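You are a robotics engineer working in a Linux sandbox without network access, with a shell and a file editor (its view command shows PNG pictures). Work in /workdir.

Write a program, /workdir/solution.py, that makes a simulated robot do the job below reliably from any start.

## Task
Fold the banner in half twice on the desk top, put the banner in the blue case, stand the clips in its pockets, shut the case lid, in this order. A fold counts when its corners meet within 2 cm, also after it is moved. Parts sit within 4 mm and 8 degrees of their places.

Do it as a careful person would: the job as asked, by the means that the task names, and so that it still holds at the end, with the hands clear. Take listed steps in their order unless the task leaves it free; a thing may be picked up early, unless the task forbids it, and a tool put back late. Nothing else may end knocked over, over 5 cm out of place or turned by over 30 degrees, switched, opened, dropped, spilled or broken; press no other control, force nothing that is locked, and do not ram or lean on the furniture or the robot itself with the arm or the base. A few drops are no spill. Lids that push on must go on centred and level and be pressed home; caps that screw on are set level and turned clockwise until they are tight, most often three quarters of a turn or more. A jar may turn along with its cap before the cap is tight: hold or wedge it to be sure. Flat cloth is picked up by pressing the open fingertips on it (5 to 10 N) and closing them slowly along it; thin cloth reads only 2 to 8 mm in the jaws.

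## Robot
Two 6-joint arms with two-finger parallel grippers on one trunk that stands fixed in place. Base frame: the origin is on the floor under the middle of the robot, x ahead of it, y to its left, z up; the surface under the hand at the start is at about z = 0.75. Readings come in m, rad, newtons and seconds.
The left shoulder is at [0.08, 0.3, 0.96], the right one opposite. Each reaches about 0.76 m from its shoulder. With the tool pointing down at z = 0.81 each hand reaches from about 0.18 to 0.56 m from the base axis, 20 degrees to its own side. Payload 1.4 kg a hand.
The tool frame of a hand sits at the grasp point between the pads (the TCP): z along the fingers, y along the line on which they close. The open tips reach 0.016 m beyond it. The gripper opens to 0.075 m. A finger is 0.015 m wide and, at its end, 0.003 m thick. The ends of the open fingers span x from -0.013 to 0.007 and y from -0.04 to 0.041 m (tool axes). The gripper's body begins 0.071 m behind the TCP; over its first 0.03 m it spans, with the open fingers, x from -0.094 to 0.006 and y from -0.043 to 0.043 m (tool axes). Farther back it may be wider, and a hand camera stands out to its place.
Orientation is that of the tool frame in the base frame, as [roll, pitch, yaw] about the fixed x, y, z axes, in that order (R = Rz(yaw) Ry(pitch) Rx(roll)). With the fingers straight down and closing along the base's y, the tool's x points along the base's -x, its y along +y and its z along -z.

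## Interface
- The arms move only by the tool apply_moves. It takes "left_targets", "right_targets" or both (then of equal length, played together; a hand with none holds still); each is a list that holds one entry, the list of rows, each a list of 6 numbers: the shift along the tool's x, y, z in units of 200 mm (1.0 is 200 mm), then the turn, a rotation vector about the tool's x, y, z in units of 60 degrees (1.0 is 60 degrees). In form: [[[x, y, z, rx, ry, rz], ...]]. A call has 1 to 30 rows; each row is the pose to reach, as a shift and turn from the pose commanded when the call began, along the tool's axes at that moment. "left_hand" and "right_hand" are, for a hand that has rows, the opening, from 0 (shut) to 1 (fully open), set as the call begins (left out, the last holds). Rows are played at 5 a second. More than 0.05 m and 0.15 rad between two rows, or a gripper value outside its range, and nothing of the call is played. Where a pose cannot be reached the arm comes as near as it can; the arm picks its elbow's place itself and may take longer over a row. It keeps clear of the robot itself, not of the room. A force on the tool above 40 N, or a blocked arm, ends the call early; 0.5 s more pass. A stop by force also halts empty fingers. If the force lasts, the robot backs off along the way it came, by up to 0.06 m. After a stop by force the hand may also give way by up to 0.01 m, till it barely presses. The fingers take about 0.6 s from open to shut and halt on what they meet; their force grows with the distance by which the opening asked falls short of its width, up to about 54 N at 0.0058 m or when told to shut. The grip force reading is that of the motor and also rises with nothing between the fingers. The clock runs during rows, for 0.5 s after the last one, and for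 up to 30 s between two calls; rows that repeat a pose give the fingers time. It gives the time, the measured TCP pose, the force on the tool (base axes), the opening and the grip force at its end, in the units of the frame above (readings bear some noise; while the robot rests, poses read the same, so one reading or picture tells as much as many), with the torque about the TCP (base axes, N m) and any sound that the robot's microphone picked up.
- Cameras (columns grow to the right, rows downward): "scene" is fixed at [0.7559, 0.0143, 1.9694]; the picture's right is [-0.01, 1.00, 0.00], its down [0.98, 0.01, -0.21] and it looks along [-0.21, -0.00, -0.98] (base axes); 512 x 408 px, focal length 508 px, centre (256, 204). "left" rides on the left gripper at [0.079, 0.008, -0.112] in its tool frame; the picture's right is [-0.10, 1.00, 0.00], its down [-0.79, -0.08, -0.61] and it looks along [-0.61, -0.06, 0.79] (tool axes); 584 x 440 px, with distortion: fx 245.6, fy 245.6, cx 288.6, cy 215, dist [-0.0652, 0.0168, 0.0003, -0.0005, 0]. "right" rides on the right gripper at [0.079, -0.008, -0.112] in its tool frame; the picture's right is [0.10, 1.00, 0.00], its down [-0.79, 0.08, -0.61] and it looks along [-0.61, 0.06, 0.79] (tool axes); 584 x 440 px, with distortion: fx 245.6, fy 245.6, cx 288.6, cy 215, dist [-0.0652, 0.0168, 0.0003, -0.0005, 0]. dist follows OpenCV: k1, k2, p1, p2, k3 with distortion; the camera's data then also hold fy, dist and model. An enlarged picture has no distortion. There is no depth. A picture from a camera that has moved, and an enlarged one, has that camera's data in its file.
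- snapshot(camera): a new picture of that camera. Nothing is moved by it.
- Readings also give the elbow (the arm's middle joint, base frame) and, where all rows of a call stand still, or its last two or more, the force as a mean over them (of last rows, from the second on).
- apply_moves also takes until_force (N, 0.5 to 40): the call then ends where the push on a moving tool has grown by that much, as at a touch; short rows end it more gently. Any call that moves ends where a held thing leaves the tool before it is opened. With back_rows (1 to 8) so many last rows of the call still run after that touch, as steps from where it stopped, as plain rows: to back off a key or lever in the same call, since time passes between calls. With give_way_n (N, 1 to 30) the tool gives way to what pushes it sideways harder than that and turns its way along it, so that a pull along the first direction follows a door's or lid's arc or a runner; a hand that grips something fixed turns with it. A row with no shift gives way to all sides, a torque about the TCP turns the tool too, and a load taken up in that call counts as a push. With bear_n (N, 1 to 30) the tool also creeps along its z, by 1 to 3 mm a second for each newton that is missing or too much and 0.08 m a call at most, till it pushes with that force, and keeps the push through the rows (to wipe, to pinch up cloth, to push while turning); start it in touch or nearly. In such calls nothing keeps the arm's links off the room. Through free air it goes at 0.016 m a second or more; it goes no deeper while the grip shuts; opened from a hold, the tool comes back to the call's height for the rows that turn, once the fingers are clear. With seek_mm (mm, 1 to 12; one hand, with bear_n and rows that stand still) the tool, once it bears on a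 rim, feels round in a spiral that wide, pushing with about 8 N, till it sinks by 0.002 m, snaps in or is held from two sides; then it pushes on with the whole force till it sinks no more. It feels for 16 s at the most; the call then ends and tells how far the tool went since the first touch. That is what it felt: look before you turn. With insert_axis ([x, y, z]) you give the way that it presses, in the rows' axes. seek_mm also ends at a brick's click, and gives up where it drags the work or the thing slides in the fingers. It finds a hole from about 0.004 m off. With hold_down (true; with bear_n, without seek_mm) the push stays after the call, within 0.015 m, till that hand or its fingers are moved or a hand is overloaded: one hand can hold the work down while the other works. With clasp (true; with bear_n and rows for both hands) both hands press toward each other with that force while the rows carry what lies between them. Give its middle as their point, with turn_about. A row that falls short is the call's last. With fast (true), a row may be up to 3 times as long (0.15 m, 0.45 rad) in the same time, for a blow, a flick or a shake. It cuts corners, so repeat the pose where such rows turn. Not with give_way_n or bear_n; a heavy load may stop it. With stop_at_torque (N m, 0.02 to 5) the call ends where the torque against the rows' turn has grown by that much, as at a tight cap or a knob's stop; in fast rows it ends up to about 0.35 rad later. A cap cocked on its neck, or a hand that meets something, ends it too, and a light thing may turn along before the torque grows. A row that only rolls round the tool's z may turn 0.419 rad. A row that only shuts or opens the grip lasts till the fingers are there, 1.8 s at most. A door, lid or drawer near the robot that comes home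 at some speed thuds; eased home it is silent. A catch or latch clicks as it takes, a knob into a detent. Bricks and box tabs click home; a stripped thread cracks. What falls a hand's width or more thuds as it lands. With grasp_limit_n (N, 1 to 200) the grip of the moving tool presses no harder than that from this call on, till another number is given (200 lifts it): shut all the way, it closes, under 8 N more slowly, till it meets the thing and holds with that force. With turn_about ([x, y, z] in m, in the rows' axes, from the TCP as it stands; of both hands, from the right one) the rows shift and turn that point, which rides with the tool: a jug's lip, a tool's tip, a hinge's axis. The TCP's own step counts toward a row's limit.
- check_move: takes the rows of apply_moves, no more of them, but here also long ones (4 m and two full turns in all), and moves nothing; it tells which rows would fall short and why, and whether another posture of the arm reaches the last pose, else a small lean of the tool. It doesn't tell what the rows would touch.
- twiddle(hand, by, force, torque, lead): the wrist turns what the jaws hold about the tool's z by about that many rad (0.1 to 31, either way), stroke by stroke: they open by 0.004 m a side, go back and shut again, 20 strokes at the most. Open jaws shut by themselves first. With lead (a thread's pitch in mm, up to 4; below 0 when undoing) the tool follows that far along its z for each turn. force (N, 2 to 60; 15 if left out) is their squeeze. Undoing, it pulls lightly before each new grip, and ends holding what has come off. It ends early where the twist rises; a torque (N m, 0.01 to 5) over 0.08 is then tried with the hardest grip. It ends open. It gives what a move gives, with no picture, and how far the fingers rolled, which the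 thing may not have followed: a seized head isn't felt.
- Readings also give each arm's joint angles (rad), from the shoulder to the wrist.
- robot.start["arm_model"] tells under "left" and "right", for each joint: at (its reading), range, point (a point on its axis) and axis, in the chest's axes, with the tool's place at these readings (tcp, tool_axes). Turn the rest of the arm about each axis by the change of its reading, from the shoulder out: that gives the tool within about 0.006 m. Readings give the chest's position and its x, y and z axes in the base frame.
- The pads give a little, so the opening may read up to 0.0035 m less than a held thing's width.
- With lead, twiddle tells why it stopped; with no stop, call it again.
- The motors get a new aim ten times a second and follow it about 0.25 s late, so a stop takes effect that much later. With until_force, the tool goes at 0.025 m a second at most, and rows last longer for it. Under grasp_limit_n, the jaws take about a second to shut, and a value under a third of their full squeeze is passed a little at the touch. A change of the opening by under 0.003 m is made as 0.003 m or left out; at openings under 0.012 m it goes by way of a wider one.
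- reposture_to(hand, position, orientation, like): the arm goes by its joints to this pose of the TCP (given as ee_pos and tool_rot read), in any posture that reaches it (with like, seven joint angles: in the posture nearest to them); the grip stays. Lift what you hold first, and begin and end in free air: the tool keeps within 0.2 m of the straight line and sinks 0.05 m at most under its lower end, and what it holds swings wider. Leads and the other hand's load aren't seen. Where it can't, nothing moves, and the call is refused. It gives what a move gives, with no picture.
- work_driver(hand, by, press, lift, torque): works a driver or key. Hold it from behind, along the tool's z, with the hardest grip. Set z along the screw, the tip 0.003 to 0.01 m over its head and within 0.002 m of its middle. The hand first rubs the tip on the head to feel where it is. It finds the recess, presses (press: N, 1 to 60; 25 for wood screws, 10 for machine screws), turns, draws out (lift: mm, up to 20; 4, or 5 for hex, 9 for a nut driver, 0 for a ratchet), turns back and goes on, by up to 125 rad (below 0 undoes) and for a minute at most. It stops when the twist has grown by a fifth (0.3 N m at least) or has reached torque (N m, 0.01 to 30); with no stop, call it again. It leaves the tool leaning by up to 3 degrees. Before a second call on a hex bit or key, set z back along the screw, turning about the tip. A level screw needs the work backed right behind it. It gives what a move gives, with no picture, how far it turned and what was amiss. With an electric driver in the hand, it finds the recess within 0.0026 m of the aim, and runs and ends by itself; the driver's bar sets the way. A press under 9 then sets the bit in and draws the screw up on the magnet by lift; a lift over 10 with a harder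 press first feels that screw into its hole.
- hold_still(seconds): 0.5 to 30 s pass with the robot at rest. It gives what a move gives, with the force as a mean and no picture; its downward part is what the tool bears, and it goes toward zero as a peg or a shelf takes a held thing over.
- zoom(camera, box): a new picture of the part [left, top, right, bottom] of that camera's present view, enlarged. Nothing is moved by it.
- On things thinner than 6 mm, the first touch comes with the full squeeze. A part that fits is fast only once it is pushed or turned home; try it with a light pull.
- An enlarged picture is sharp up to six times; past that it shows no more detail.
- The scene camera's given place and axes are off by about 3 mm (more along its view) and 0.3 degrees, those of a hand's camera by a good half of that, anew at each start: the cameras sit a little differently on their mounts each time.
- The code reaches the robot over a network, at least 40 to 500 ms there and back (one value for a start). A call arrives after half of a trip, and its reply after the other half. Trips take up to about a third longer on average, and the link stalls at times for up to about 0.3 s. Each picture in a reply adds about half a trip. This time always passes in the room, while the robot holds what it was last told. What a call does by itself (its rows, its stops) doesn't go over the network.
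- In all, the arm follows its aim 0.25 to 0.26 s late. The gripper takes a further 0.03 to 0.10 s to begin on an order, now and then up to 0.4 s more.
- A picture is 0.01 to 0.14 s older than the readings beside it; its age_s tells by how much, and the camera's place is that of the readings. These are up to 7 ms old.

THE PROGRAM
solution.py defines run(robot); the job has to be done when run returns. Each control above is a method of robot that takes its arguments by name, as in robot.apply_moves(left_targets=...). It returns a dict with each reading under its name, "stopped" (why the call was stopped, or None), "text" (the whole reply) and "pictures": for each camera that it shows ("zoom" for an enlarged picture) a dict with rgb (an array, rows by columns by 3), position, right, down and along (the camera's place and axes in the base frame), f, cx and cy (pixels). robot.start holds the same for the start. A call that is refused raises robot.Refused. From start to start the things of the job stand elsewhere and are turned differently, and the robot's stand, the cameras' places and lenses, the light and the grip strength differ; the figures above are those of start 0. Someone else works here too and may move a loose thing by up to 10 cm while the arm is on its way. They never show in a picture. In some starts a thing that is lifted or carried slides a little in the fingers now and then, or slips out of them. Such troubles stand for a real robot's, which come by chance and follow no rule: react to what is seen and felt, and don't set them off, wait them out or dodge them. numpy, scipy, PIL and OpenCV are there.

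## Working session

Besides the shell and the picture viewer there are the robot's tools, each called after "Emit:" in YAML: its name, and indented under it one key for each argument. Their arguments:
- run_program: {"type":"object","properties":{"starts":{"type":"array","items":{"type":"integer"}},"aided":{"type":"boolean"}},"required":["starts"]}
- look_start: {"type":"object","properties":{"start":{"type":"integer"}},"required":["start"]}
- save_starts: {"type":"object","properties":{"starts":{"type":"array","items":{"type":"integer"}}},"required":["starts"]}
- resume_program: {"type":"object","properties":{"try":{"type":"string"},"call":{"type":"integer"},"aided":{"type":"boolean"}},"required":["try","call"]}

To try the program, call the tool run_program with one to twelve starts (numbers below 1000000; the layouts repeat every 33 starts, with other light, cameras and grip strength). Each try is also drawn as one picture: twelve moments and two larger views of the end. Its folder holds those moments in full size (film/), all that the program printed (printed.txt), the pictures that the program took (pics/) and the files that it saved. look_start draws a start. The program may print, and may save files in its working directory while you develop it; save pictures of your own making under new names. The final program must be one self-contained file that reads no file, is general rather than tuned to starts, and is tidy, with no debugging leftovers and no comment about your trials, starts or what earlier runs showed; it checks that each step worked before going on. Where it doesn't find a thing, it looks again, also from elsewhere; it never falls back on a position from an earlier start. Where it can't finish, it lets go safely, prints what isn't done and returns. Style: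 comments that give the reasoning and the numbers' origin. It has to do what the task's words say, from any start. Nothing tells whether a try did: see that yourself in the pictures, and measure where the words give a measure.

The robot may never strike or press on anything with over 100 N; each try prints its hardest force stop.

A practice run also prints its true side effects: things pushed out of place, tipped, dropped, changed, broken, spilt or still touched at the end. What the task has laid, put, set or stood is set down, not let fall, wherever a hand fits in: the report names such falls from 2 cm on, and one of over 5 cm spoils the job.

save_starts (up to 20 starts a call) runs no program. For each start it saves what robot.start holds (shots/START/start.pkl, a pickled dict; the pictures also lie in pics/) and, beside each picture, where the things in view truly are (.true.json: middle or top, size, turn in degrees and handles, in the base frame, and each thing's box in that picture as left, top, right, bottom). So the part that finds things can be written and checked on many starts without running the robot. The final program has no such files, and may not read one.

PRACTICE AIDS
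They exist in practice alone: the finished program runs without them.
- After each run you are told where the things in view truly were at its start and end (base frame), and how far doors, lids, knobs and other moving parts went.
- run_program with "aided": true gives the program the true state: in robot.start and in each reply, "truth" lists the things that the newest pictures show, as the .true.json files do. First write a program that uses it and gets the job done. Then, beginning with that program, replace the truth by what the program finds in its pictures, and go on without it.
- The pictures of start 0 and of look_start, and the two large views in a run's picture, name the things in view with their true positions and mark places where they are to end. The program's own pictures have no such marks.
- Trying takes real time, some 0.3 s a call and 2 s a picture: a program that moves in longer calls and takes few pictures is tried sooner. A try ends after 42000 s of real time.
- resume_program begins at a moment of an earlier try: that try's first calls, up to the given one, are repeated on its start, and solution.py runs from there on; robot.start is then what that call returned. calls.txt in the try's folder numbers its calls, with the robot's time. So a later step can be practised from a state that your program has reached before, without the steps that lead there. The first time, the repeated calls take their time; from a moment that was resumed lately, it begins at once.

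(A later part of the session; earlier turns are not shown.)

```bash
cd /workdir && cat src/48_crew.py src/40_eyes.py src/30_bannerview.py src/27_models.py
```

```text
# ---------------------------------------------------------------------------------------------
# Getting about
# ---------------------------------------------------------------------------------------------

TRAVEL_HEIGHT = 0.14  # of the TCP, clear of the case's walls, the clips and the crumpled banner


def raised(pose, by):
    return pose[0] + UP * by, pose[1]


class Crew:
    """Arms and eyes together: what every step of the job builds on."""

    def __init__(self, arms, eyes):
        self.arms, self.eyes = arms, eyes

    @property
    def case(self):
        return self.eyes.case

    @property
    def edge(self):
        """The desk's near edge, which the case stands a little way behind."""
        return self.eyes.first_case.place[0] - 0.175

    def route(self, hand, goal, height, pace):
        """Rows to a goal: up, round and down, drawn back toward the robot as far as the open lid requires."""
        start = self.arms.aim[hand]

        def aloft(pose, back):
            point = np.append(pose[0][:2], max(pose[0][2], DESK_Z + height))
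            if back == 0:
                return within_reach(hand, (point, pose[1]))
            out = point[:2] - ARM_ROOT[hand]
            point[:2] -= unit(out) * np.clip(norm(out) - 0.28, 0, back)
            return upright(hand, point, yaw_of(pose[1]))

        def leg(a, b, speed, between=blend):
            count = int(np.ceil(stride(a, b) / (ROW_TIME * min(speed, pace)) - 0.01))
            return [within_reach(hand, between(a, b, step / count)) for step in range(1, count + 1)]

        best, most = None, -np.inf
        enough = min(0.035, *(self.case.clearance(hand, pose, walls=False) - 0.003 for pose in (start, goal)))
        for back in (0, 0.06, 0.12, 0.2, 0.3):
            corners = [start, aloft(start, 0), aloft(start, back), aloft(goal, back), aloft(goal, 0), goal]
            # The arm trails its rows and so cuts corners, which matters most on the way up and down.
            rows = leg(*corners[0:2], 0.22) + leg(*corners[1:3], 0.3)
            rows += leg(*corners[2:4], 0.42, lambda a, b, share: swung(hand, a, b, share))
            rows += leg(*corners[3:5], 0.3) + leg(*corners[4:6], 0.18) + [within_reach(hand, goal)]
            room = min(self.case.clearance(hand, pose, walls=False) for pose in rows)
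            if room > most:
                best, most = rows, room
            if room >= enough:
                break
        if most < 0.015: log('TIGHT ROUTE', hand, round(most, 3), round(enough, 3))
        return best

    def travel(self, goals, gaps=None, height=TRAVEL_HEIGHT, wait=0, pace=0.5):
        rows = {hand: self.route(hand, goal, height, pace) for hand, goal in goals.items()}
        return self.arms.play(self.in_turn(rows) if len(rows) == 2 else rows, gaps, wait)

    def in_turn(self, rows):
        """Both hands' rows, with one hand setting off later if the arms would otherwise meet on the way."""
        def room(rows):
            count = max(map(len, rows.values()))
            return min(between_arms({hand: poses[min(k, len(poses) - 1)] for hand, poses in rows.items()}) for k in range(count))

        orders = [{**rows, hand: [self.arms.aim[hand]] * delay + rows[hand]} for delay in (0, 3, 6, 12, 24) for hand in HANDS]
        return max(orders, key=lambda order: round(min(room(order), ARM_ROOM + 0.01), 2))

    def park(self, hands=HANDS):
        """Draw the hands back; should that be stopped, they go one by one."""
        for group in [hands] + [[hand] for hand in 2 * tuple(hands)]:
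            away = {hand: PARKED[hand] for hand in group if stride(self.arms.aim[hand], PARKED[hand]) > 0.01}
            if away:
                self.travel(away)
        for hand in hands:
            if stride(self.arms.aim[hand], PARKED[hand]) > 0.01:
                raise Trouble(f"the {hand} arm is blocked")
            self.arms.regain(hand)

    def other_views(self):
        """Pictures of the desk from the hands, for what the scene camera doesn't show. They start and end parked."""
        for hand, ys in (("left", (0.55, 0.25)), ("right", (-0.4, -0.1))):
            for y in ys:
                self.arms.go(hand, looking_pose(hand, at([0.25, y], 0.28), at([0.48, y], 0)), speed=0.3, wait=1)
                camera = self.eyes.from_hand(hand)
                self.arms.go(hand, PARKED[hand], speed=0.3)
                yield camera

    def locate_case(self):
        """Find the case: where it was, else anywhere, else with the hands' cameras."""
        eyes = self.eyes
        if self.case and eyes.check_case(self.case):
            return
        if not (eyes.find_case(eyes.scene()) or any(map(eyes.find_case, self.other_views()))):
            raise Trouble("the open case is not to be seen")
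# ---------------------------------------------------------------------------------------------
# Looking
# ---------------------------------------------------------------------------------------------

# Drawn back and aside, the hands hide least of the desk from the scene camera.
PARKED = {hand: (np.array([0.16, 0.5 * SIDE[hand], 1.0]), tool(0.9 * SIDE[hand])) for hand in HANDS}


class Eyes:
    """Takes pictures with the cameras' true places, and keeps track of the case."""

    def __init__(self, robot, arms):
        self.robot, self.arms = robot, arms
        self.overview = Camera(robot.start["pictures"]["scene"])
        self.scene_error = np.zeros(6)
        self.mount_error = {hand: np.zeros(6) for hand in HANDS}
        self.case = self.first_case = None

    def scene(self, points=None):
        """A picture of the scene camera, enlarged to just hold the given points."""
        if points is None:
            camera = Camera(self.robot.snapshot(camera="scene")["pictures"]["scene"])
        else:
            pixels, size = self.overview.pixels(points), np.array(self.overview.rgb.shape[1::-1])
            low = np.clip(np.floor(pixels.min(0)) - 3, 0, size - 20)
            high = np.clip(np.ceil(pixels.max(0)) + 4, low + 20, size)
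            camera = Camera(self.robot.zoom(camera="scene", box=[int(v) for v in (*low, *high)])["pictures"]["zoom"])
        camera = camera.moved(self.scene_error, self.overview.position)
        camera.hidden = self._behind_arms(camera, HANDS)
        return camera

    def from_hand(self, hand):
        arms = self.arms
        camera = Camera(self.robot.snapshot(camera=hand)["pictures"][hand])
        (read_at, read_axes), (point, axes) = arms.reading(hand), arms.pose(hand)
        camera = camera.moved(np.append(point - read_at, turn_between(read_axes, axes)), read_at)
        camera = camera.moved((self.mount_error[hand].reshape(2, 3) @ axes.T).ravel(), point)
        # The outline of fingers and gripper, traced in a picture and taken back into the tool's axes.
        mask = np.zeros(camera.rgb.shape[:2], np.uint8)
        finger = np.array([[0.007, 0, 0.017], [0.007, 0.004, 0.017], [-0.005, 0.016, -0.015], [-0.028, 0.06, -0.038],
                           [-0.045, 0.05, -0.055], [-0.045, 0, -0.04]]) + [0, arms.gap(hand) / 2, 0]
        body = np.array([[x, y, z] for x, z in ((-0.03, -0.038), (-0.06, -0.13)) for y in (-0.075, 0.075)])
        for part in (finger, finger * [1, -1, 1], body):
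            fill_hull(mask, camera.pixels(point + part @ axes.T))
        camera.hidden = cv2.dilate(mask, disc(3)) > 0
        return camera

    def _behind_arms(self, camera, hands):
        """The pixels that the arms may hide, from generous boxes round their links."""
        mask = np.zeros(camera.rgb.shape[:2], np.uint8)
        cube = box_corners([-1] * 3, [1] * 3)
        for hand in hands:
            point, axes = self.arms.pose(hand)
            links = [np.append(ARM_ROOT[hand], SHOULDER_Z), np.array(self.arms.state[hand + "_elbow"]),
                     point - axes @ (WRIST_TO_TCP + [0, 0, WRIST_LINK]), point - axes @ (WRIST_TO_TCP - [0, 0, 0.05])]
            for start, end, girth in zip(links, links[1:], (0.04, 0.04, 0.05)):
                fill_hull(mask, camera.pixels(np.vstack([start + girth * cube, end + girth * cube])))
            half = self.arms.gap(hand) / 2
            fingers = np.vstack([box_corners([-0.013, -half - 0.004, 0], [0.007, half + 0.004, TIP]),
                                 box_corners([-0.085, -0.06, -0.11], [0.006, 0.06, -0.06])])
            for part in (fingers, box_corners([0, -0.03, -0.16], [0.105, 0.03, -0.09])):
                fill_hull(mask, camera.pixels(point + part @ axes.T))
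        return mask > 0

    def find_case(self, camera):
        """Look for the open case all over the desk, and fit it in an enlarged picture. Returns whether it was found."""
        colour = blueness(camera.rgb)
        chart = Chart([0.1, -0.9], [0.8, 0.5], FRAME_TOP, 0.005)
        seen = camera.sample(np.where(camera.hidden, 0, colour - 0.5).astype(np.float32), chart.points)
        # From above it is a blue square with a grey frame round four pockets, and bare desk before and beside it.
        offsets = np.stack(np.meshgrid(*[np.arange(-0.22, 0.221, 0.005)] * 2, indexing="ij"), -1)
        yaws, scores = np.radians(np.arange(-36, 37, 6)), []
        for yaw in yaws:
            x, y = np.moveaxis(offsets @ yawed(yaw)[:2, :2], -1, 0)
            out = np.maximum(abs(x), abs(y)) - CASE_HALF
            pocket = (abs(x - POCKET_X) < POCKET_HALF[0]) & (np.abs(y[..., None] - POCKET_YS).min(-1) < POCKET_HALF[1])
            pattern = np.select([(out > 0.02) & (out < 0.05) & (x < 0), out > 0, pocket, x < DIVIDER_X[0]], [-1, 0, 2, -2], 1)
            scores.append(cv2.filter2D(seen, -1, pattern.astype(np.float32), borderType=cv2.BORDER_CONSTANT))
        score, yaw = np.max(scores, 0), yaws[np.argmax(scores, 0)]
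        peaks = np.argwhere(score == ndimage.maximum_filter(score, 9))
        peaks = sorted(map(tuple, peaks), key=lambda peak: -score[peak])[:6]
        # Other blue things look much the same at this coarse scale; the edges tell them apart.
        fits = [self._fit_case(camera, Case(*chart.points[peak][:2], yaw[peak]), (8, 5, 3)) for peak in peaks]
        if not self.check_case(max(fits, key=lambda fit: fit[1])[0]):
            return False
        self.first_case = self.first_case or self.case
        return True

    def check_case(self, *guesses):
        """Fit the case, which is light and may have been pushed, in an enlarged picture. Returns whether it fits."""
        camera = self.scene(guesses[0].point(box_corners([-0.18, -0.17, 0], [0.2, 0.17, 0.1])))
        camera.hidden |= covered(camera.rgb)
        case, match = max((self._fit_case(camera, guess, (12, 6, 3)) for guess in guesses), key=lambda fit: fit[1])
        log('case', mm(case.place), np.degrees([case.yaw, case.lid]).round(1), round(match, 2))
        if match > 0.5:
            self.case = case
        return match > 0.5

    @staticmethod
    def _fit_case(camera, guess, reaches):
        numbers, _, match = fit_edges(lambda v: (Case(*v).solid(), camera), [*guess.place, guess.yaw, guess.lid],
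                                      [0.03, 0.03, 0.2, 0.05], blueness(camera.rgb), reaches, camera.hidden)
        return Case(*numbers), match

    def register(self, camera, pivot, spread, reaches):
        """How a camera has to be shifted and turned to see the case where it stands."""
        solid = self.case.solid()
        return fit_edges(lambda change: (solid, camera.moved(change, pivot)), np.zeros(6), spread,
                         blueness(camera.rgb), reaches, camera.hidden)

    def case_from(self, hand, camera):
        """The case's origin and axes as they are to a hand, from its picture; None if the case isn't made out."""
        point, camera = self.arms.pose(hand)[0], copy(camera)
        camera.hidden = camera.hidden | covered(camera.rgb)
        change, _, match = self.register(camera, point, [0.006] * 3 + [0.02] * 3, (14, 8, 4, 3))
        log('  case from hand', mm(change[:3]), np.degrees(change[3:]).round(1), round(match, 2))
        # The hand truly is elsewhere by that change, so to the hand the case seems off the other way.
        back = turn(-change[3:])
        origin = point + back @ (at(self.case.place, 0) - point - change[:3])
        return (origin, back @ yawed(self.case.yaw)) if match > 0.45 else None

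    def desk(self, low, high):
        """An enlarged picture of a part of the desk, in which the lid with its purple label and orange tab is masked."""
        camera = self.scene(box_corners(at(low, 0), at(high, 0.03)))
        mask = camera.hidden.astype(np.uint8)
        for length, half in ((LID_LENGTH, CASE_HALF), (TAB_END + 0.015, TAB_HALF + 0.015)):
            corners = product((0, length), (-half, half), (-0.005, 0.005))
            fill_hull(mask, camera.pixels([self.case.on_lid(*corner) for corner in corners]))
        camera.hidden = mask > 0
        return camera

    def banner(self, camera=None):
        """The banner as it lies on the desk to the left of the case."""
        low, high = self.first_case.place + [-0.21, 0.1], self.first_case.place + [0.36, 0.84]
        return BannerView(camera or self.desk(low, high), low, high)

    def banner_near(self, hand, place, height, reach=0.13):
        """The banner round a place, as that hand's camera shows it."""
        view = BannerView(self.from_hand(hand), place - reach, place + reach, height)
        dbg_near(view, hand)
        return view

    def clips(self, camera=None):
        """The clips on the desk to the left of the case."""
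        low, high = self.first_case.place + [-0.2, 0.14], self.first_case.place + [0.42, 0.95]
        camera = camera or self.desk(low, high)
        clips = [fit_clip(camera, place, mask) for place, mask in orange_patches(camera) if ((low < place) & (place < high)).all()]
        log('clips', [(mm(c.place), round(np.degrees(c.yaw)), round(c.match, 2)) for c in clips])
        return [clip for clip in clips if clip.match > 0.25]

    def clips_at_case(self):
        """The pockets in which a clip is seated, and the other clips in the case and before it."""
        case = self.case
        camera = self.desk(*np.sort(case.point([[-0.18, -0.16, 0], [0.1, 0.16, 0]])[:, :2], 0))
        filled, astray = [], []
        for place, mask in orange_patches(camera):
            y = case.local(at(place, 0))[1]
            pocket = min(POCKET_YS, key=lambda pocket: abs(pocket - y))
            if norm(place - case.point([POCKET_X, pocket, 0])[:2]) < 0.02 and seated_in(camera, at(case.place, 0), yawed(case.yaw), pocket):
                filled.append(pocket)
            elif abs(y) < 0.14:
                astray.append(fit_clip(camera, place, mask, CASE_FLOOR))
        log('clips at case', filled, [(mm(self.case.local(at(c.place, 0))[:2] - [POCKET_X, 0]), round(np.degrees(c.yaw)), round(c.match, 2)) for c in astray])
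        return filled, astray
# ---------------------------------------------------------------------------------------------
# Seeing the banner
# ---------------------------------------------------------------------------------------------

# Measured on the flat banner: its sides, and the middle of the pale stripe inside each short side.
LONG, SHORT, STRIPE = 0.40, 0.30, 0.03


class Tip:
    """A pointed place of the banner's outline, with the two edges that leave it."""

    def __init__(self, place, edges, index=0):
        self.place, self.edges, self.index = place, edges, index
        self.inward = unit(edges[0] + edges[1])
        self.angle = float(np.arccos(np.clip(edges[0] @ edges[1], -1, 1)))
        self.missing = 0.0  # how much of the point is cut off, as where it is tucked under

    @classmethod
    def square(cls, place, inward):
        return cls(place, [heading(bearing(inward) + side * np.pi / 4) for side in (-1, 1)])

    @classmethod
    def side(cls, place, inward):
        """A place on a straight edge."""
        tip = cls(place, [-across(inward), across(inward)])
        tip.inward = inward
        return tip


class BannerView:
    """The banner's outline on the desk and the tips of that outline, from one picture."""

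    def __init__(self, camera, low, high, height=0.002):
        self.camera = camera
        self.chart = chart = Chart(low, high, height)
        self.tint = camera.sample(np.where(camera.hidden, 0, purpleness(camera.rgb)), chart.points)
        self.hidden = cv2.dilate(camera.sample(camera.hidden.astype(np.uint8), chart.points, 1), disc(4))
        self.hidden[[0, 1, -2, -1]] = self.hidden[:, [0, 1, -2, -1]] = 1
        ground = cv2.morphologyEx((self.tint > 0.3).astype(np.uint8), cv2.MORPH_OPEN, disc(1))
        # The print is too pale to tell from the floor by itself, but it is never far from the ground colour.
        mask = ground | (cv2.morphologyEx(ground, cv2.MORPH_CLOSE, disc(11)) & (self.tint > 0.06))
        labels, count = ndimage.label(ndimage.binary_fill_holes(cv2.morphologyEx(mask, cv2.MORPH_CLOSE, disc(2))))
        sizes = np.bincount(labels.ravel(), minlength=2)[1:]
        self.mask = labels == 1 + sizes.argmax()
        self.area = sizes.max() * chart.cell**2
        self.found = self.area > 4e-4
        self.tips, self.line = [], np.zeros((0, 2))
        if self.found:
            self.middle = chart.points[self.mask][:, :2].mean(0)
            self.line = self._even(chart.outline(self.mask))
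            self.seen = chart.read(self.hidden, self.line) == 0
            self.tips = self._find_tips()

    @staticmethod
    def _even(line):
        """The outline smoothed and with one point for each millimetre."""
        line = ndimage.gaussian_filter1d(line, 1.5, axis=0, mode="wrap")
        line = np.vstack([line, line[:1]])
        run = np.append(0, np.cumsum(np.linalg.norm(np.diff(line, axis=0), axis=1)))
        steps = np.arange(0, run[-1], 0.001)
        return np.column_stack([np.interp(steps, run, line[:, k]) for k in (0, 1)])

    def stretch(self, first, last):
        """The outline from one index to another, counterclockwise."""
        return self.line[np.arange(first, first + (last - first) % len(self.line) + 1) % len(self.line)]

    def _find_tips(self):
        line = self.line
        ahead, behind = np.roll(line, -18, 0) - line, np.roll(line, 18, 0) - line
        opening = (np.arctan2(behind[:, 1], behind[:, 0]) - np.arctan2(ahead[:, 1], ahead[:, 0])) % (2 * np.pi)
        sharpest = (opening == ndimage.minimum_filter1d(opening, 31, mode="wrap")) & (opening < np.radians(140))
        return [self._tip_at(index) for index in np.flatnonzero(sharpest & self.seen)]

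    def _tip_at(self, index):
        sides = [self.line[(index + sign * np.arange(5, 26)) % len(self.line)] for sign in (1, -1)]
        edges = [unit(side[10:].mean(0) - side[:10].mean(0)) for side in sides]
        tip = Tip(self.line[index], edges, index)
        if tip.angle > np.radians(150):
            tip.inward = across(unit(edges[0] - edges[1]))
        return tip

    def tip_toward(self, direction):
        """The place of the outline that sticks out farthest in a direction."""
        index = int(np.argmax(self.line @ direction))
        return min([tip for tip in self.tips if norm(tip.place - self.line[index]) < 0.012] or [self._tip_at(index)],
                   key=lambda tip: tip.angle)

    def corner(self, expected, within):
        """The square corner that lies turned like the expected one and near it, or None.

        It is where the two edges meet, which blur and a curled point disturb less than the outline's very end.
        """
        if not self.found:
            return None
        near = self.seen & (np.linalg.norm(self.line - expected.place, axis=1) < within + 0.03)
        index = int(np.argmin(np.where(near, self.line @ expected.inward, np.inf)))
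        place = np.zeros(2)
        for sign, along, inward in ((1, *expected.edges), (-1, *expected.edges[::-1])):
            run = (index + sign * np.arange(10, 50)) % len(self.line)
            points = self.line[run[self.seen[run]]]
            if len(points) < 12 or (points[-1] - points[0]) @ along < 0.0007 * len(points):
                return None
            place += inward * np.median(points @ inward)
        corner = Tip(place, expected.edges, index)
        corner.missing = max(0.0, (self.line[index] - place) @ expected.inward)
        return corner if near[index] and norm(place - expected.place) < within else None

    def printed(self, corners):
        """The share of the banner within a convex figure that is pale print."""
        figure = np.zeros(self.mask.shape, np.uint8)
        fill_hull(figure, ((np.array(corners) - self.chart.low) / self.chart.cell)[:, ::-1])
        inside = (figure & cv2.erode(self.mask.astype(np.uint8), disc(4))) > 0
        return ((self.tint < 0.35) & inside).sum() / max(inside.sum(), 1)

    def striped_edge(self, start, end):
        """The two ends of the uppermost layer's short side, told by its stripe, or None if that doesn't show.

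        The side is expected to run from start to end with the banner on its left.
        """
        along, length = unit(end - start), norm(end - start)
        runs, depths = np.arange(-0.04, length + 0.04, 0.001), np.arange(-0.015, 0.08, 0.001)
        tint = self.chart.read(self.tint, start + runs[:, None, None] * along + depths[:, None] * across(along))
        # The stripe is 8 mm wide and has the ground colour on both sides.
        ridge = np.minimum(tint[:, :-18], tint[:, 18:]) - tint[:, 9:-9]
        ridge, depths = ndimage.gaussian_filter1d(np.clip(ridge, -0.1, 0.4), 2.0, axis=1), depths[9:-9]
        # The path through it that gathers most while it wanders little.
        total, before = np.zeros(ridge.shape), np.zeros(ridge.shape, int)
        for row in range(len(runs)):
            ways = np.array([np.roll(total[row - 1], 1) - 0.1, total[row - 1], np.roll(total[row - 1], -1) - 0.1])
            ways[0, 0] = ways[2, -1] = -np.inf
            before[row], total[row] = ways.argmax(0) - 1, np.maximum(ways.max(0), 0) + ridge[row] - 0.1
        last, column = np.unravel_index(total.argmax(), total.shape)
        path = []
        for row in range(last, -1, -1):
            if total[row, column] <= 0:
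                break
            path.append(start + runs[row] * along + (depths[column] - STRIPE) * across(along))
            column += before[row, column]
        return (path[-1], path[0]) if len(path) > 600 * length else None
# ---------------------------------------------------------------------------------------------
# The case and the clips
# ---------------------------------------------------------------------------------------------

# The case's own frame lies on the desk under its middle, with x toward the hinge.
# The sizes were measured by fitting these boxes to pictures from many sides.
CASE_HALF, CASE_INSIDE, CASE_RIM, CASE_FLOOR = 0.1277, 0.125, 0.044, 0.004
FRAME_TOP, DIVIDER_X = 0.015, (-0.0675, -0.0625)
POCKET_X, POCKET_YS, POCKET_HALF = -0.0962, (-0.09, -0.03, 0.03, 0.09), (0.0137, 0.0212)
HINGE = np.array([0.131, 0.0, 0.046])
LID_OPEN, LID_LENGTH = np.radians(105), 0.258
TAB_END, TAB_HALF = 0.28, 0.03
CLIP_HALF, CLIP_HEIGHT, CLIP_WALL = (0.02, 0.0125), 0.03, 0.004


def case_body():
    """Floor, divider, walls, rounded corners and the grey frame. The pockets' edges show at the frame's top."""
    outer, inner, end, foot = CASE_HALF, CASE_INSIDE, 0.122, 0.004
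    boxes = [([-inner, -inner, 0.003], [inner, inner, CASE_FLOOR], 1),
             ([DIVIDER_X[0], -inner, foot], [DIVIDER_X[1], inner, FRAME_TOP + 0.002], 1)]
    for near, far in ((-outer, -inner), (inner, outer)):
        boxes += [([near, -end, foot], [far, end, CASE_RIM], 1), ([-end, near, foot], [end, far, CASE_RIM], 1)]
    for x, y in product((-0.124, 0.124), repeat=2):
        boxes.append(([x - 0.0022, y - 0.0022, foot], [x + 0.0022, y + 0.0022, CASE_RIM], 1))
    front, back = POCKET_X - POCKET_HALF[0], POCKET_X + POCKET_HALF[0]
    for near, far in ((-inner, front), (back, DIVIDER_X[0])):
        boxes.append(([near, -inner, CASE_FLOOR], [far, inner, FRAME_TOP], 0))
    cuts = [-inner] + [y + side * POCKET_HALF[1] for y in POCKET_YS for side in (-1, 1)] + [inner]
    boxes += [([front, cuts[k], CASE_FLOOR], [back, cuts[k + 1], FRAME_TOP], k % 2) for k in range(len(cuts) - 1)]
    return Solid.of(boxes, 0.007)


CASE_BODY = case_body()
# The lid as it lies when shut, seen from the hinge.
CASE_LID = Solid.of([([-LID_LENGTH, -0.1272, -0.002], [-0.001, 0.1272, 0.002], 1)], 0.007)


class Case:
    """Where the case stands and how far its lid is open."""

    def __init__(self, x, y, yaw, lid=LID_OPEN):
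        self.place, self.yaw, self.lid = np.array([x, y]), yaw, lid

    def point(self, local):
        return at(self.place, 0) + np.asarray(local) @ yawed(self.yaw).T

    def local(self, points):
        return (np.asarray(points) - at(self.place, 0)) @ yawed(self.yaw)

    def solid(self):
        return (CASE_BODY + CASE_LID.placed(HINGE, turn([0, self.lid, 0]))).placed(at(self.place, 0), yawed(self.yaw))

    def on_lid(self, radius, y=0.0, above=0.0):
        """The point of the lid this far from the hinge."""
        return self.point(HINGE + turn([0, self.lid, 0]) @ [-radius, y, above])

    def clearance(self, hand, pose, walls=True):
        """How far the arm stays from the lid, and from the case's body."""
        middles, radii = arm_spheres(hand, pose)
        local = self.local(middles)
        from_hinge = (local - HINGE) @ turn([0, self.lid, 0])
        beyond = [np.abs(from_hinge + [TAB_END / 2, 0, 0]) - [TAB_END / 2, CASE_HALF, 0.004]]
        if walls:
            beyond.append(np.abs(local) - [CASE_HALF, CASE_HALF, CASE_RIM])
        return float((np.linalg.norm(np.maximum(beyond, 0), axis=-1) - radii).min())


# A clip is a channel that is open upward and at its ends; its frame lies under its middle, x along it.
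CLIP = Solid.of([([-CLIP_HALF[0], near, 0], [CLIP_HALF[0], far, top], 1) for near, far, top in (
    (-CLIP_HALF[1], CLIP_WALL - CLIP_HALF[1], CLIP_HEIGHT), (CLIP_HALF[1] - CLIP_WALL, CLIP_HALF[1], CLIP_HEIGHT),
    (CLIP_WALL - CLIP_HALF[1], CLIP_HALF[1] - CLIP_WALL, CLIP_WALL))], 0.003)
```

```bash
cd /workdir && ls runs | tail -30; cat dev/last.sh dev/views.sh dev/ps.py dev/b.sh; ls runs/024_start3 runs/024_start3/film
```

```text
021_start10
021_start13
021_start15
021_start16
021_start2
021_start20
021_start22
021_start24
021_start4
021_start5
022_start0
022_start1
022_start2
022_start3
023_start16
023_start17
023_start4
023_start5
024_start0
024_start1
024_start10
024_start13
024_start16
024_start2
024_start22
024_start24
024_start3
024_start4
024_start5
024_start6
#!/bin/bash
# prints log.txt of the last batch of runs (optional grep pattern)
B=$(ls runs | tail -1 | cut -d_ -f1)
for R in runs/${B}_*; do echo "== $R"; cat $R/log.txt 2>/dev/null | grep -E "${1:-.}" | cut -c1-${2:-200}; done
#!/bin/bash
# one row per start of the last batch (or batch $2): view*.jpg, scaled to width $1
cd /workdir; python3 - "$@" <<'P'
import glob,sys,cv2,numpy as np,os
w=int(sys.argv[1]) if len(sys.argv)>1 else 300
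B=sys.argv[2] if len(sys.argv)>2 else sorted(os.listdir('runs'))[-1].split('_')[0]
pat=sys.argv[3] if len(sys.argv)>3 else 'view*.jpg'
rows=[]
for R in sorted(glob.glob(f'runs/{B}*')):
    ims=[cv2.imread(f) for f in sorted(glob.glob(R+'/'+pat))]
    if not ims: continue
    h=int(w*ims[0].shape[0]/ims[0].shape[1]); ims=[cv2.resize(i,(w,h),interpolation=cv2.INTER_AREA) for i in ims]
    n=max(1,2400//w)
    for k in range(0,len(ims),n):
        r=np.hstack(ims[k:k+n]); cv2.putText(r,R[5:],(3,14),0,0.5,(0,255,255),1); rows.append(r)
W=max(r.shape[1] for r in rows)
cv2.imwrite('v/a.png',np.vstack([np.pad(r,((0,2),(0,W-r.shape[1]),(0,0))) for r in rows]))
P
"""ps.py RUN COLS W pattern-list(indices or suffix): contact sheet of a run's pictures -> v/a.png"""
import sys,glob,cv2,numpy as np,os,re
R=sys.argv[1]; cols=int(sys.argv[2]); W=int(sys.argv[3])
if R=='last': R=sorted(os.listdir('/workdir/runs'))[-1]
fs=[]
for r in R.split(','):
    al=sorted(glob.glob(f'/workdir/runs/{r}/pics/*.png'),key=lambda f:int(os.path.basename(f).split('_')[0]))
    for a in sys.argv[4:]:
        m=re.fullmatch(r'(\d+)-(\d+)(\w*)',a)
        if m: fs+=[f for f in al if int(m[1])<=int(os.path.basename(f).split('_')[0])<=int(m[2]) and m[3] in f.split('/')[-1]]
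        elif a.isdigit(): fs+=[f for f in al if int(os.path.basename(f).split('_')[0])==int(a)]
        else: fs+=[f for f in al if re.search(a,os.path.basename(f))]
H=int(W*0.77); ims=[]
for f in fs:
    i=cv2.imread(f)
    if os.environ.get('CROP') and i.shape[1]==584: i=i[110:400,100:480]
    i=cv2.resize(i,(W,H),interpolation=cv2.INTER_AREA); cv2.putText(i,f.split('/')[-3][4:]*(',' in R)+' '+os.path.basename(f)[:-4],(3,12),0,0.45,(0,255,255),1); ims.append(i)
ims+=[ims[0]*0]*(-len(ims)%cols)
cv2.imwrite('/workdir/v/a.png',np.vstack([np.hstack(ims[k:k+cols]) for k in range(0,len(ims),cols)])); print(len(fs))
#!/bin/bash
cd /workdir; cat src/*.py dev/dbg.py dev/$1.py > solution.py; python3 -m py_compile solution.py && echo built
runs/024_start3:
calls.txt
ck_cal.pkl
ck_flat.pkl
ck_fold1.pkl
film
film.png
log.txt
pics
printed.txt
solution.py
view01.jpg
view02.jpg
view03.jpg
view04.jpg
view05.jpg
view06.jpg
view07.jpg
view08.jpg
view09.jpg
view10.jpg
view11.jpg
view12.jpg
view13.jpg
view14.jpg

runs/024_start3/film:
00_0s.png
01_22s.png
02_50s.png
03_71s.png
04_95s.png
05_116s.png
06_149s.png
07_189s.png
08_227s.png
09_284s.png
10_341s.png
11_401s.png
```

```bash
cd /workdir && grep -v "^\[.*TEXT\|case \|clips \|  ban\|true" runs/024_start3/log.txt | cut -c1-190 | sed 's/left_targets/L/' | awk -F'[][|]' '$2>=100&&$2<=260' | head -60; grep -n "blocked" runs/024_start3/calls.txt | head; head -5 runs/024_start3/calls.txt | cut -c1-400
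```

```text
[101.2|419] pinch l [403,106] ang 99 yaw -83 tilt 0.0 askew 0  press 1,-1,7 shut 34,-1,7 up 34,1,22 gap 0.003
[109.3|503]    single corners-left [[0,0,0],[-1,6,-4],[2,-5,-36],[6,0,-34]]
[122.9|612] pinch r [347,-15] ang 91 yaw 6 tilt 0.0 askew 0  press -0,1,1 shut 31,-3,2 up 40,-3,26 gap 0.0018
[127.0|655] taut 351 held 0.4 lags [8,21]
[127.0|657] lane [356,142] -0.15 cost 2.8
[133.7|731]    shaken corners-left [[0,0,0],[1,2,-7],[-4,-33,-2],[-9,-20,-24]]
[138.0|784] STOP apply_moves stopped in row 1 (left hand): the arm was blocked; the commanded pose is now the measured one
[142.3|810] STOP apply_moves stopped in row 14 (left hand): the arm was blocked; the commanded pose is now the measured one
[146.3|813] STOP apply_moves stopped in row 2 (left hand): the arm was blocked; the commanded pose is now the measured one
[147.8|816] STOP apply_moves stopped in row 2 (left hand): the arm was blocked; the commanded pose is now the measured one
[149.3|817] edges [('[687,330]', '[407,89]', '369'), ('[407,89]', '[619,-77]', '269')]
[149.3|817] ROUND edge 0.4
[156.9|860] STOP apply_moves stopped in row 1 (left hand): the held thing left the tool; the commanded pose is now the measured one
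[159.0|866] STOP apply_moves stopped in row 1 (left hand): the held thing left the tool; the commanded pose is now the measured one
[160.0|866] pinch l [407,89] ang 99 yaw -88 tilt 0.0 askew 0  press 3,4,8 shut -11,6,7 up -11,6,7 gap 0.022
[160.0|868] pinch r [619,-77] ang 93 yaw 29 tilt 0.5 askew 0  press 1,1,4 shut -4,-5,6 up -4,-5,6 gap 0.0227
[164.8|890] edges [('[686,331]', '[415,115]', '347'), ('[400,88]', '[622,-71]', '273')]
[164.8|891] ROUND edge 0.4
[176.3|949] pinch l [400,88] ang 109 yaw -86 tilt 0.0 askew 0  press -2,-2,7 shut 43,-2,7 up 37,-0,25 gap 0.002
[176.3|951] pinch r [622,-71] ang 104 yaw 38 tilt 0.6 askew 0  press -1,-2,4 shut 30,-18,5 up 35,0,13 gap 0.0018
[183.0|1011] taut 232 held 0.3 lags [0,2,9,30]
[183.0|1012] lane [326,55] 0.0 cost 2.1
[188.7|1072]    shaken corners-left [[0,3,-40],[4,-24,-39],[1,-26,1],[-1,-1,-1]]
[196.8|1167] STOP apply_moves stopped in row 14 (left hand): the arm was blocked; the commanded pose is now the measured one
[200.8|1169] edge [261,190] [280,-92] off -17 bends 3 missing [3,4]
[200.8|1169] checkpoint flat 149
[213.4|1259] pinch l [461,200] ang 180 yaw -87 tilt 0.0 askew 90  press 1,0,7 shut 6,2,6 up 3,-1,31 gap 0.002
[213.4|1261] pinch r [480,-86] ang 180 yaw 92 tilt 0.0 askew 90  press 1,1,0 shut 5,-0,-0 up -2,-1,19 gap 0.002
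[213.4|1270] lane [371,108] -0.3 cost 1.5
[227.3|1368]    hang corners-left [[-2,5,-18],[-10,-22,-22],[-9,-26,-22],[-2,0,-21]]
[231.4|1409]   tips [('[[180,123,2]]', None, -91, 0.03), ('[[191,-126,13]]', None, 88, 0.08)]
[231.4|1409]    down [[54,177,5],[8,-104,1],[11,-142,1],[42,123,1]]
[234.7|1436]    open [[48,174,5],[7,-103,1],[12,-142,1],[40,122,1]]
[234.7|1446] STOP apply_moves stopped in row 15 (left hand): the arm was blocked; the commanded pose is now the measured one
[239.2|1447] rectangle -0.43 [('[-11,159]', '8'), ('[-7,-155]', '3'), ('[173,159]', '1'), ('[190,-135]', '6')]
[239.2|1447] checkpoint fold1 171
[239.2|1450] ROUND diagonal None
[249.8|1510] pinch l [475,250] ang 88 yaw 10 tilt 0.0 askew 0  press 3,-2,8 shut 26,4,6 up 38,1,28 gap 0.0022
1 1.8 s apply_moves
2 1.8 s snapshot
3 2.3 s zoom
4 2.4 s zoom
5 4.3 s apply_moves
```

```bash
cd /workdir && grep -v "^\[.*TEXT\|case \|clips \|  ban\|true" runs/024_start16/log.txt | cut -c1-190 | head -70
```

```text
[2.1|9] cal scene [-0.8  3.7  0.2] [-0.18 -0.06 -0.07] 0.86
[5.1|15] cal right [ 2.  18.8 -4.5] [3.58 5.27 2.2 ] 0.93
[7.3|21] cal right [ 2.6 -0.9  2. ] [ 0.   -0.18  0.49] 0.8
[10.7|30] cal right [ 11.9 -12.4  -0.1] [ 0.05  1.75 -0.35] 0.85
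[16.1|44] cal left [-18.4   6.3  -1.9] [ 0.4   0.34 -0.65] 0.8
[18.1|50] cal left [-4.5  3.8 -2.7] [-0.73 -1.3   0.7 ] 0.73
[20.4|56] cal left [-3.3 -1.9  7.4] [-0.33 -0.48  0.24] 0.6
[23.6|62] checkpoint cal 18
[27.7|75] sight l [5,9] 88 foot 0 1.0
[30.4|81] pick l [270,102] yaw -92 tilt 0.0 twist 3.1 off [-1,1,-1]
[32.3|86] gap 0.0246
[37.4|102] put l [403,272] off [-3,2,-1] [0.9, 0.3, 5.3]
[45.9|124] sight l [3,0] 16 foot 1 1.0
[48.6|130] pick l [428,111] yaw 16 tilt 0.0 twist 0.0 off [-1,2,-4]
[50.3|135] gap 0.0243
[54.2|149] put l [473,272] off [-1,4,1] [1.2, 0.3, 6.4]
[59.2|165] ROUND diagonal None
[72.6|237] pinch l [421,-48] ang 42 yaw -24 tilt 0.3 askew 90  press 0,-0,3 shut -10,3,3 up -0,-4,18 gap 0.0021
[80.8|321]    single corners-left [[0,1,-2],[1,-3,-10],[1,-1,-34],[9,0,-26]]
[94.8|464] pinch r [401,11] ang 83 yaw 47 tilt 0.6 askew 23  press 0,-3,2 shut 27,-25,4 up 35,-2,24 gap 0.0021
[100.2|516] taut 349 held 0.4 lags [6,23]
[100.2|518] lane [415,-110] 0.45 cost 2.5
[108.1|588]    shaken corners-left [[-2,0,0],[1,-2,-13],[9,-34,-13],[21,-26,-5]]
[113.6|641] STOP apply_moves stopped in row 1 (right hand): the force on the tool passed its limit at 40 N (the readings are from after the
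[116.0|653] STOP apply_moves stopped in row 3 (right hand): the force on the tool passed its limit at 40 N (the readings are from after the
[123.9|670] edges [('[603,194]', '[488,115]', '139'), ('[588,-226]', '[714,-181]', '134')]
[123.9|670] ROUND diagonal 0.4
[134.4|743] pinch l [603,194] ang 93 yaw -1 tilt 0.3 askew 0  press 7,-5,3 shut 23,14,3 up 34,4,21 gap 0.0027
[142.4|822]    single corners-left [[6,-5,-1],[3,3,-11],[-1,7,-36],[-1,-7,-34]]
[156.5|934] pinch r [389,-81] ang 169 yaw 1 tilt 0.0 askew 0  press 4,-5,-3 shut 36,-8,-2 up 37,-10,19 gap 0.0024
[160.9|974] taut 350 held 0.4 lags [7,22]
[160.9|976] lane [415,-110] 0.45 cost 2.7
[168.4|1051]    shaken corners-left [[6,-4,2],[-3,2,-10],[7,-30,-23],[15,-31,2]]
[172.9|1108] STOP apply_moves stopped in row 1 (right hand): the force on the tool passed its limit at 40 N (the readings are from after the
[174.1|1117] STOP apply_moves stopped in row 1 (right hand): the force on the tool passed its limit at 40 N (the readings are from after the
[180.6|1139] edges [('[553,188]', '[459,166]', '97'), ('[478,-204]', '[757,-186]', '280')]
[180.6|1139] ROUND diagonal 0.4
[191.4|1207] pinch l [459,166] ang 97 yaw 51 tilt 0.0 askew 0  press -3,-3,0 shut 36,1,-0 up 32,-1,20 gap 0.0021
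[200.6|1287]    single corners-left [[5,-1,-18],[1,-1,2],[5,-6,-34],[-2,-7,-41]]
[214.0|1381] pinch r [289,-71] ang 71 yaw -19 tilt 0.0 askew 0  press 1,-3,-1 shut 41,-5,0 up 39,-6,28 gap 0.0024
[218.4|1421] taut 344 held 0.4 lags [15,28]
[218.4|1423] lane [415,-110] 0.45 cost 2.6
[225.8|1487]    shaken corners-left [[13,-13,-16],[2,0,0],[10,-22,-25],[14,-32,-4]]
[231.9|1552] STOP apply_moves stopped in row 1 (right hand): the force on the tool passed its limit at 40 N (the readings are from after the
[232.9|1561] STOP apply_moves stopped in row 3 (right hand): the force on the tool passed its limit at 40 N (the readings are from after the
[238.3|1576] edges [('[625,189]', '[499,-53]', '273'), ('[509,-174]', '[742,-166]', '233')]
[238.3|1576] ROUND edge 0.4
[250.5|1638] pinch l [625,189] ang 82 yaw -25 tilt 0.5 askew 0  press 5,-1,3 shut 16,19,3 up 34,-1,6 gap 0.0021
[250.5|1640] pinch r [499,-53] ang 179 yaw 90 tilt 0.1 askew 0  press 5,3,1 shut 44,1,0 up 47,5,51 gap 0.0084
[258.9|1709] taut 246 held 0.3 lags [-6,-10,1,19,41]
[258.9|1710] lane [328,-20] 0.0 cost 1.9
[265.1|1762]    shaken corners-left [[-2,-3,-18],[-2,0,-3],[-2,-27,-11],[-2,-24,-26]]
[272.6|1837] STOP apply_moves stopped in row 3 (right hand): the force on the tool passed its limit at 40 N (the readings are from after the
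[273.7|1852] STOP apply_moves stopped in row 16 (right hand): the arm was blocked; the commanded pose is now the measured one
[280.2|1859] edges [('[558,144]', '[457,-156]', '317')]
[280.2|1859] ROUND edge 0.3
[288.7|1925] STOP apply_moves stopped in row 1 (left hand): the held thing left the tool; the commanded pose is now the measured one
[292.1|1937] pinch l [558,144] ang 170 yaw -126 tilt 0.0 askew 11  press 1,0,3 shut -9,1,3 up 36,1,27 gap 0.0243
[292.1|1939] pinch r [457,-156] ang 131 yaw 100 tilt 0.0 askew 0  press -2,1,-4 shut -4,1,-2 up 34,-2,21 gap 0.0225
[298.2|1974] edges [('[550,116]', '[483,-199]', '322')]
[298.2|1974] ROUND edge 0.3
[311.0|2055] pinch l [550,116] ang 171 yaw -132 tilt 0.0 askew 11  press 3,-1,4 shut 54,9,4 up 37,1,23 gap 0.0021
[311.0|2057] pinch r [483,-199] ang 116 yaw -37 tilt 0.0 askew 0  press -2,2,-4 shut 42,-7,-4 up 34,-1,18 gap 0.0021
[322.5|2165] taut 338 held 0.4 lags [-7,-7,-4,-3,-4,0,10,24]
[322.5|2167] lane [415,-110] 0.45 cost 2.6
[330.2|2239]    shaken corners-left [[-4,-2,-1],[-2,0,-2],[23,-23,-17],[15,-30,-5]]
[330.2|2280] STOP apply_moves stopped in row 18 (right hand): the force on the tool passed its limit at 40 N (the readings are from after th
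[335.2|2286] STOP apply_moves stopped in row 1 (right hand): the force on the tool passed its limit at 40 N (the readings are from after the
[337.0|2304] STOP apply_moves stopped in row 4 (right hand): the force on the tool passed its limit at 40 N (the readings are from after the
[345.1|2324] ROUND diagonal None
```

```bash
cd /workdir && ls runs/024_start16/film; ls runs/024_start16/pics | head -100 | grep png | tr '\n' ' '; python3 - <<'P'
import cv2,glob,numpy as np
fs=sorted(glob.glob('runs/024_start16/film/*'))
ims=[cv2.imread(f) for f in fs]
print(ims[0].shape)
w=500
ims=[cv2.resize(i,(w,int(w*i.shape[0]/i.shape[1]))) for i in ims]
cv2.imwrite('v/a.png',np.vstack([np.hstack(ims[k:k+4]) for k in range(0,12,4)]))
P
```

```text
00_0s.png
01_18s.png
02_43s.png
03_65s.png
04_87s.png
05_108s.png
06_143s.png
07_169s.png
08_201s.png
09_238s.png
10_298s.png
11_360s.png
000_left.png 000_right.png 000_scene.png 002_scene.png 003_zoom.png 004_zoom.png 006_right.png 009_right.png 011_right.png 015_left.png 018_left.png 020_left.png 023_zoom.png 024_zoom.png 026_left.png 038_zoom.png 039_zoom.png 041_left.png 052_zoom.png 054_zoom.png 055_zoom.png 065_left.png 069_scene.png 071_zoom.png 081_right.png 089_scene.png 099_zoom.png 108_left.png 112_scene.png 114_zoom.png 123_right.png 131_scene.png 138_zoom.png 147_left.png 151_scene.png 153_zoom.png 162_right.png 169_scene.png 176_zoom.png 184_left.png 185_right.png 195_scene.png 204_zoom.png 211_left.png 212_right.png 216_zoom.png 224_left.png 225_right.png 238_scene.png 245_zoom.png (400, 640, 3)
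```

View /workdir/v/a.png

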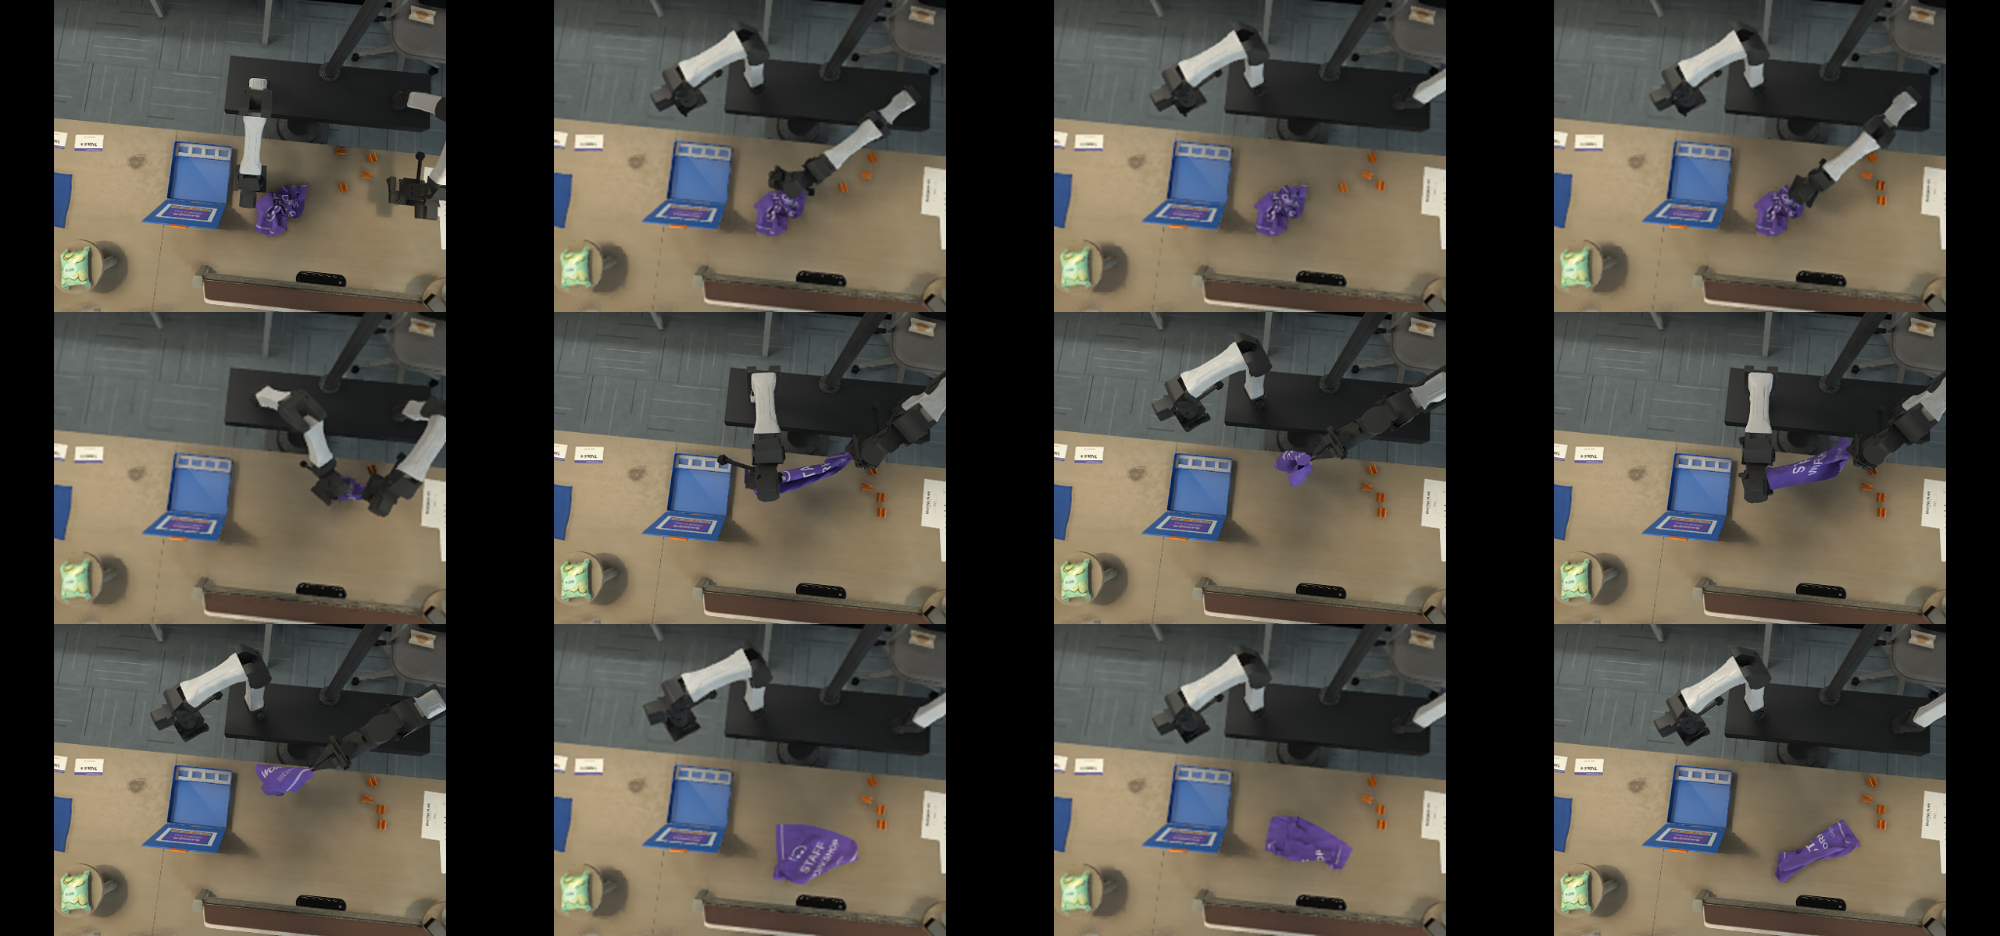

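```bash
cd /workdir && python3 - <<'P'
import cv2,glob,numpy as np
fs=sorted(glob.glob('runs/024_start3/film/*'))
ims=[cv2.imread(f) for f in fs]
w=640
ims=[ims[k] for k in (0,6,7,8)]
cv2.imwrite('v/a.png',np.vstack([np.hstack(ims[k:k+2]) for k in range(0,4,2)]))
P
cat dev/lib.py | head -40; grep -n "STOP" runs/024_start3/log.txt | cut -c1-100; cat runs/024_start3/printed.txt | head -20 | cut -c1-300
```

```text
import glob,json,pickle,os,sys
exec(''.join(open(f).read() for f in sorted(glob.glob('/workdir/src/*.py')))+open('/workdir/dev/dbg.py').read())
np.set_printoptions(precision=4,suppress=True,linewidth=200)
def log(*x): print(*x)
def load(png):
    d=json.load(open(png[:-4]+'.json')); d['rgb']=cv2.imread(png)[...,::-1].copy(); c=Camera(d); c.hidden=np.zeros(c.rgb.shape[:2],bool); return c
42:[138.0|784] STOP apply_moves stopped in row 1 (left hand): the arm was blocked; the commanded pos
43:[142.3|810] STOP apply_moves stopped in row 14 (left hand): the arm was blocked; the commanded po
44:[146.3|813] STOP apply_moves stopped in row 2 (left hand): the arm was blocked; the commanded pos
45:[147.8|816] STOP apply_moves stopped in row 2 (left hand): the arm was blocked; the commanded pos
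49:[156.9|860] STOP apply_moves stopped in row 1 (left hand): the held thing left the tool; the comm
50:[159.0|866] STOP apply_moves stopped in row 1 (left hand): the held thing left the tool; the comm
61:[196.8|1167] STOP apply_moves stopped in row 14 (left hand): the arm was blocked; the commanded p
72:[234.7|1446] STOP apply_moves stopped in row 15 (left hand): the arm was blocked; the commanded p
100:[374.2|2876] STOP apply_moves stopped in row 16 (left hand): the arm was blocked; the commanded 
103:[386.7|2928] STOP apply_moves stopped in row 1 (left hand): the held thing left the tool; the co
104:[388.9|2940] STOP apply_moves stopped in row 1 (left hand): the held thing left the tool; the co
```

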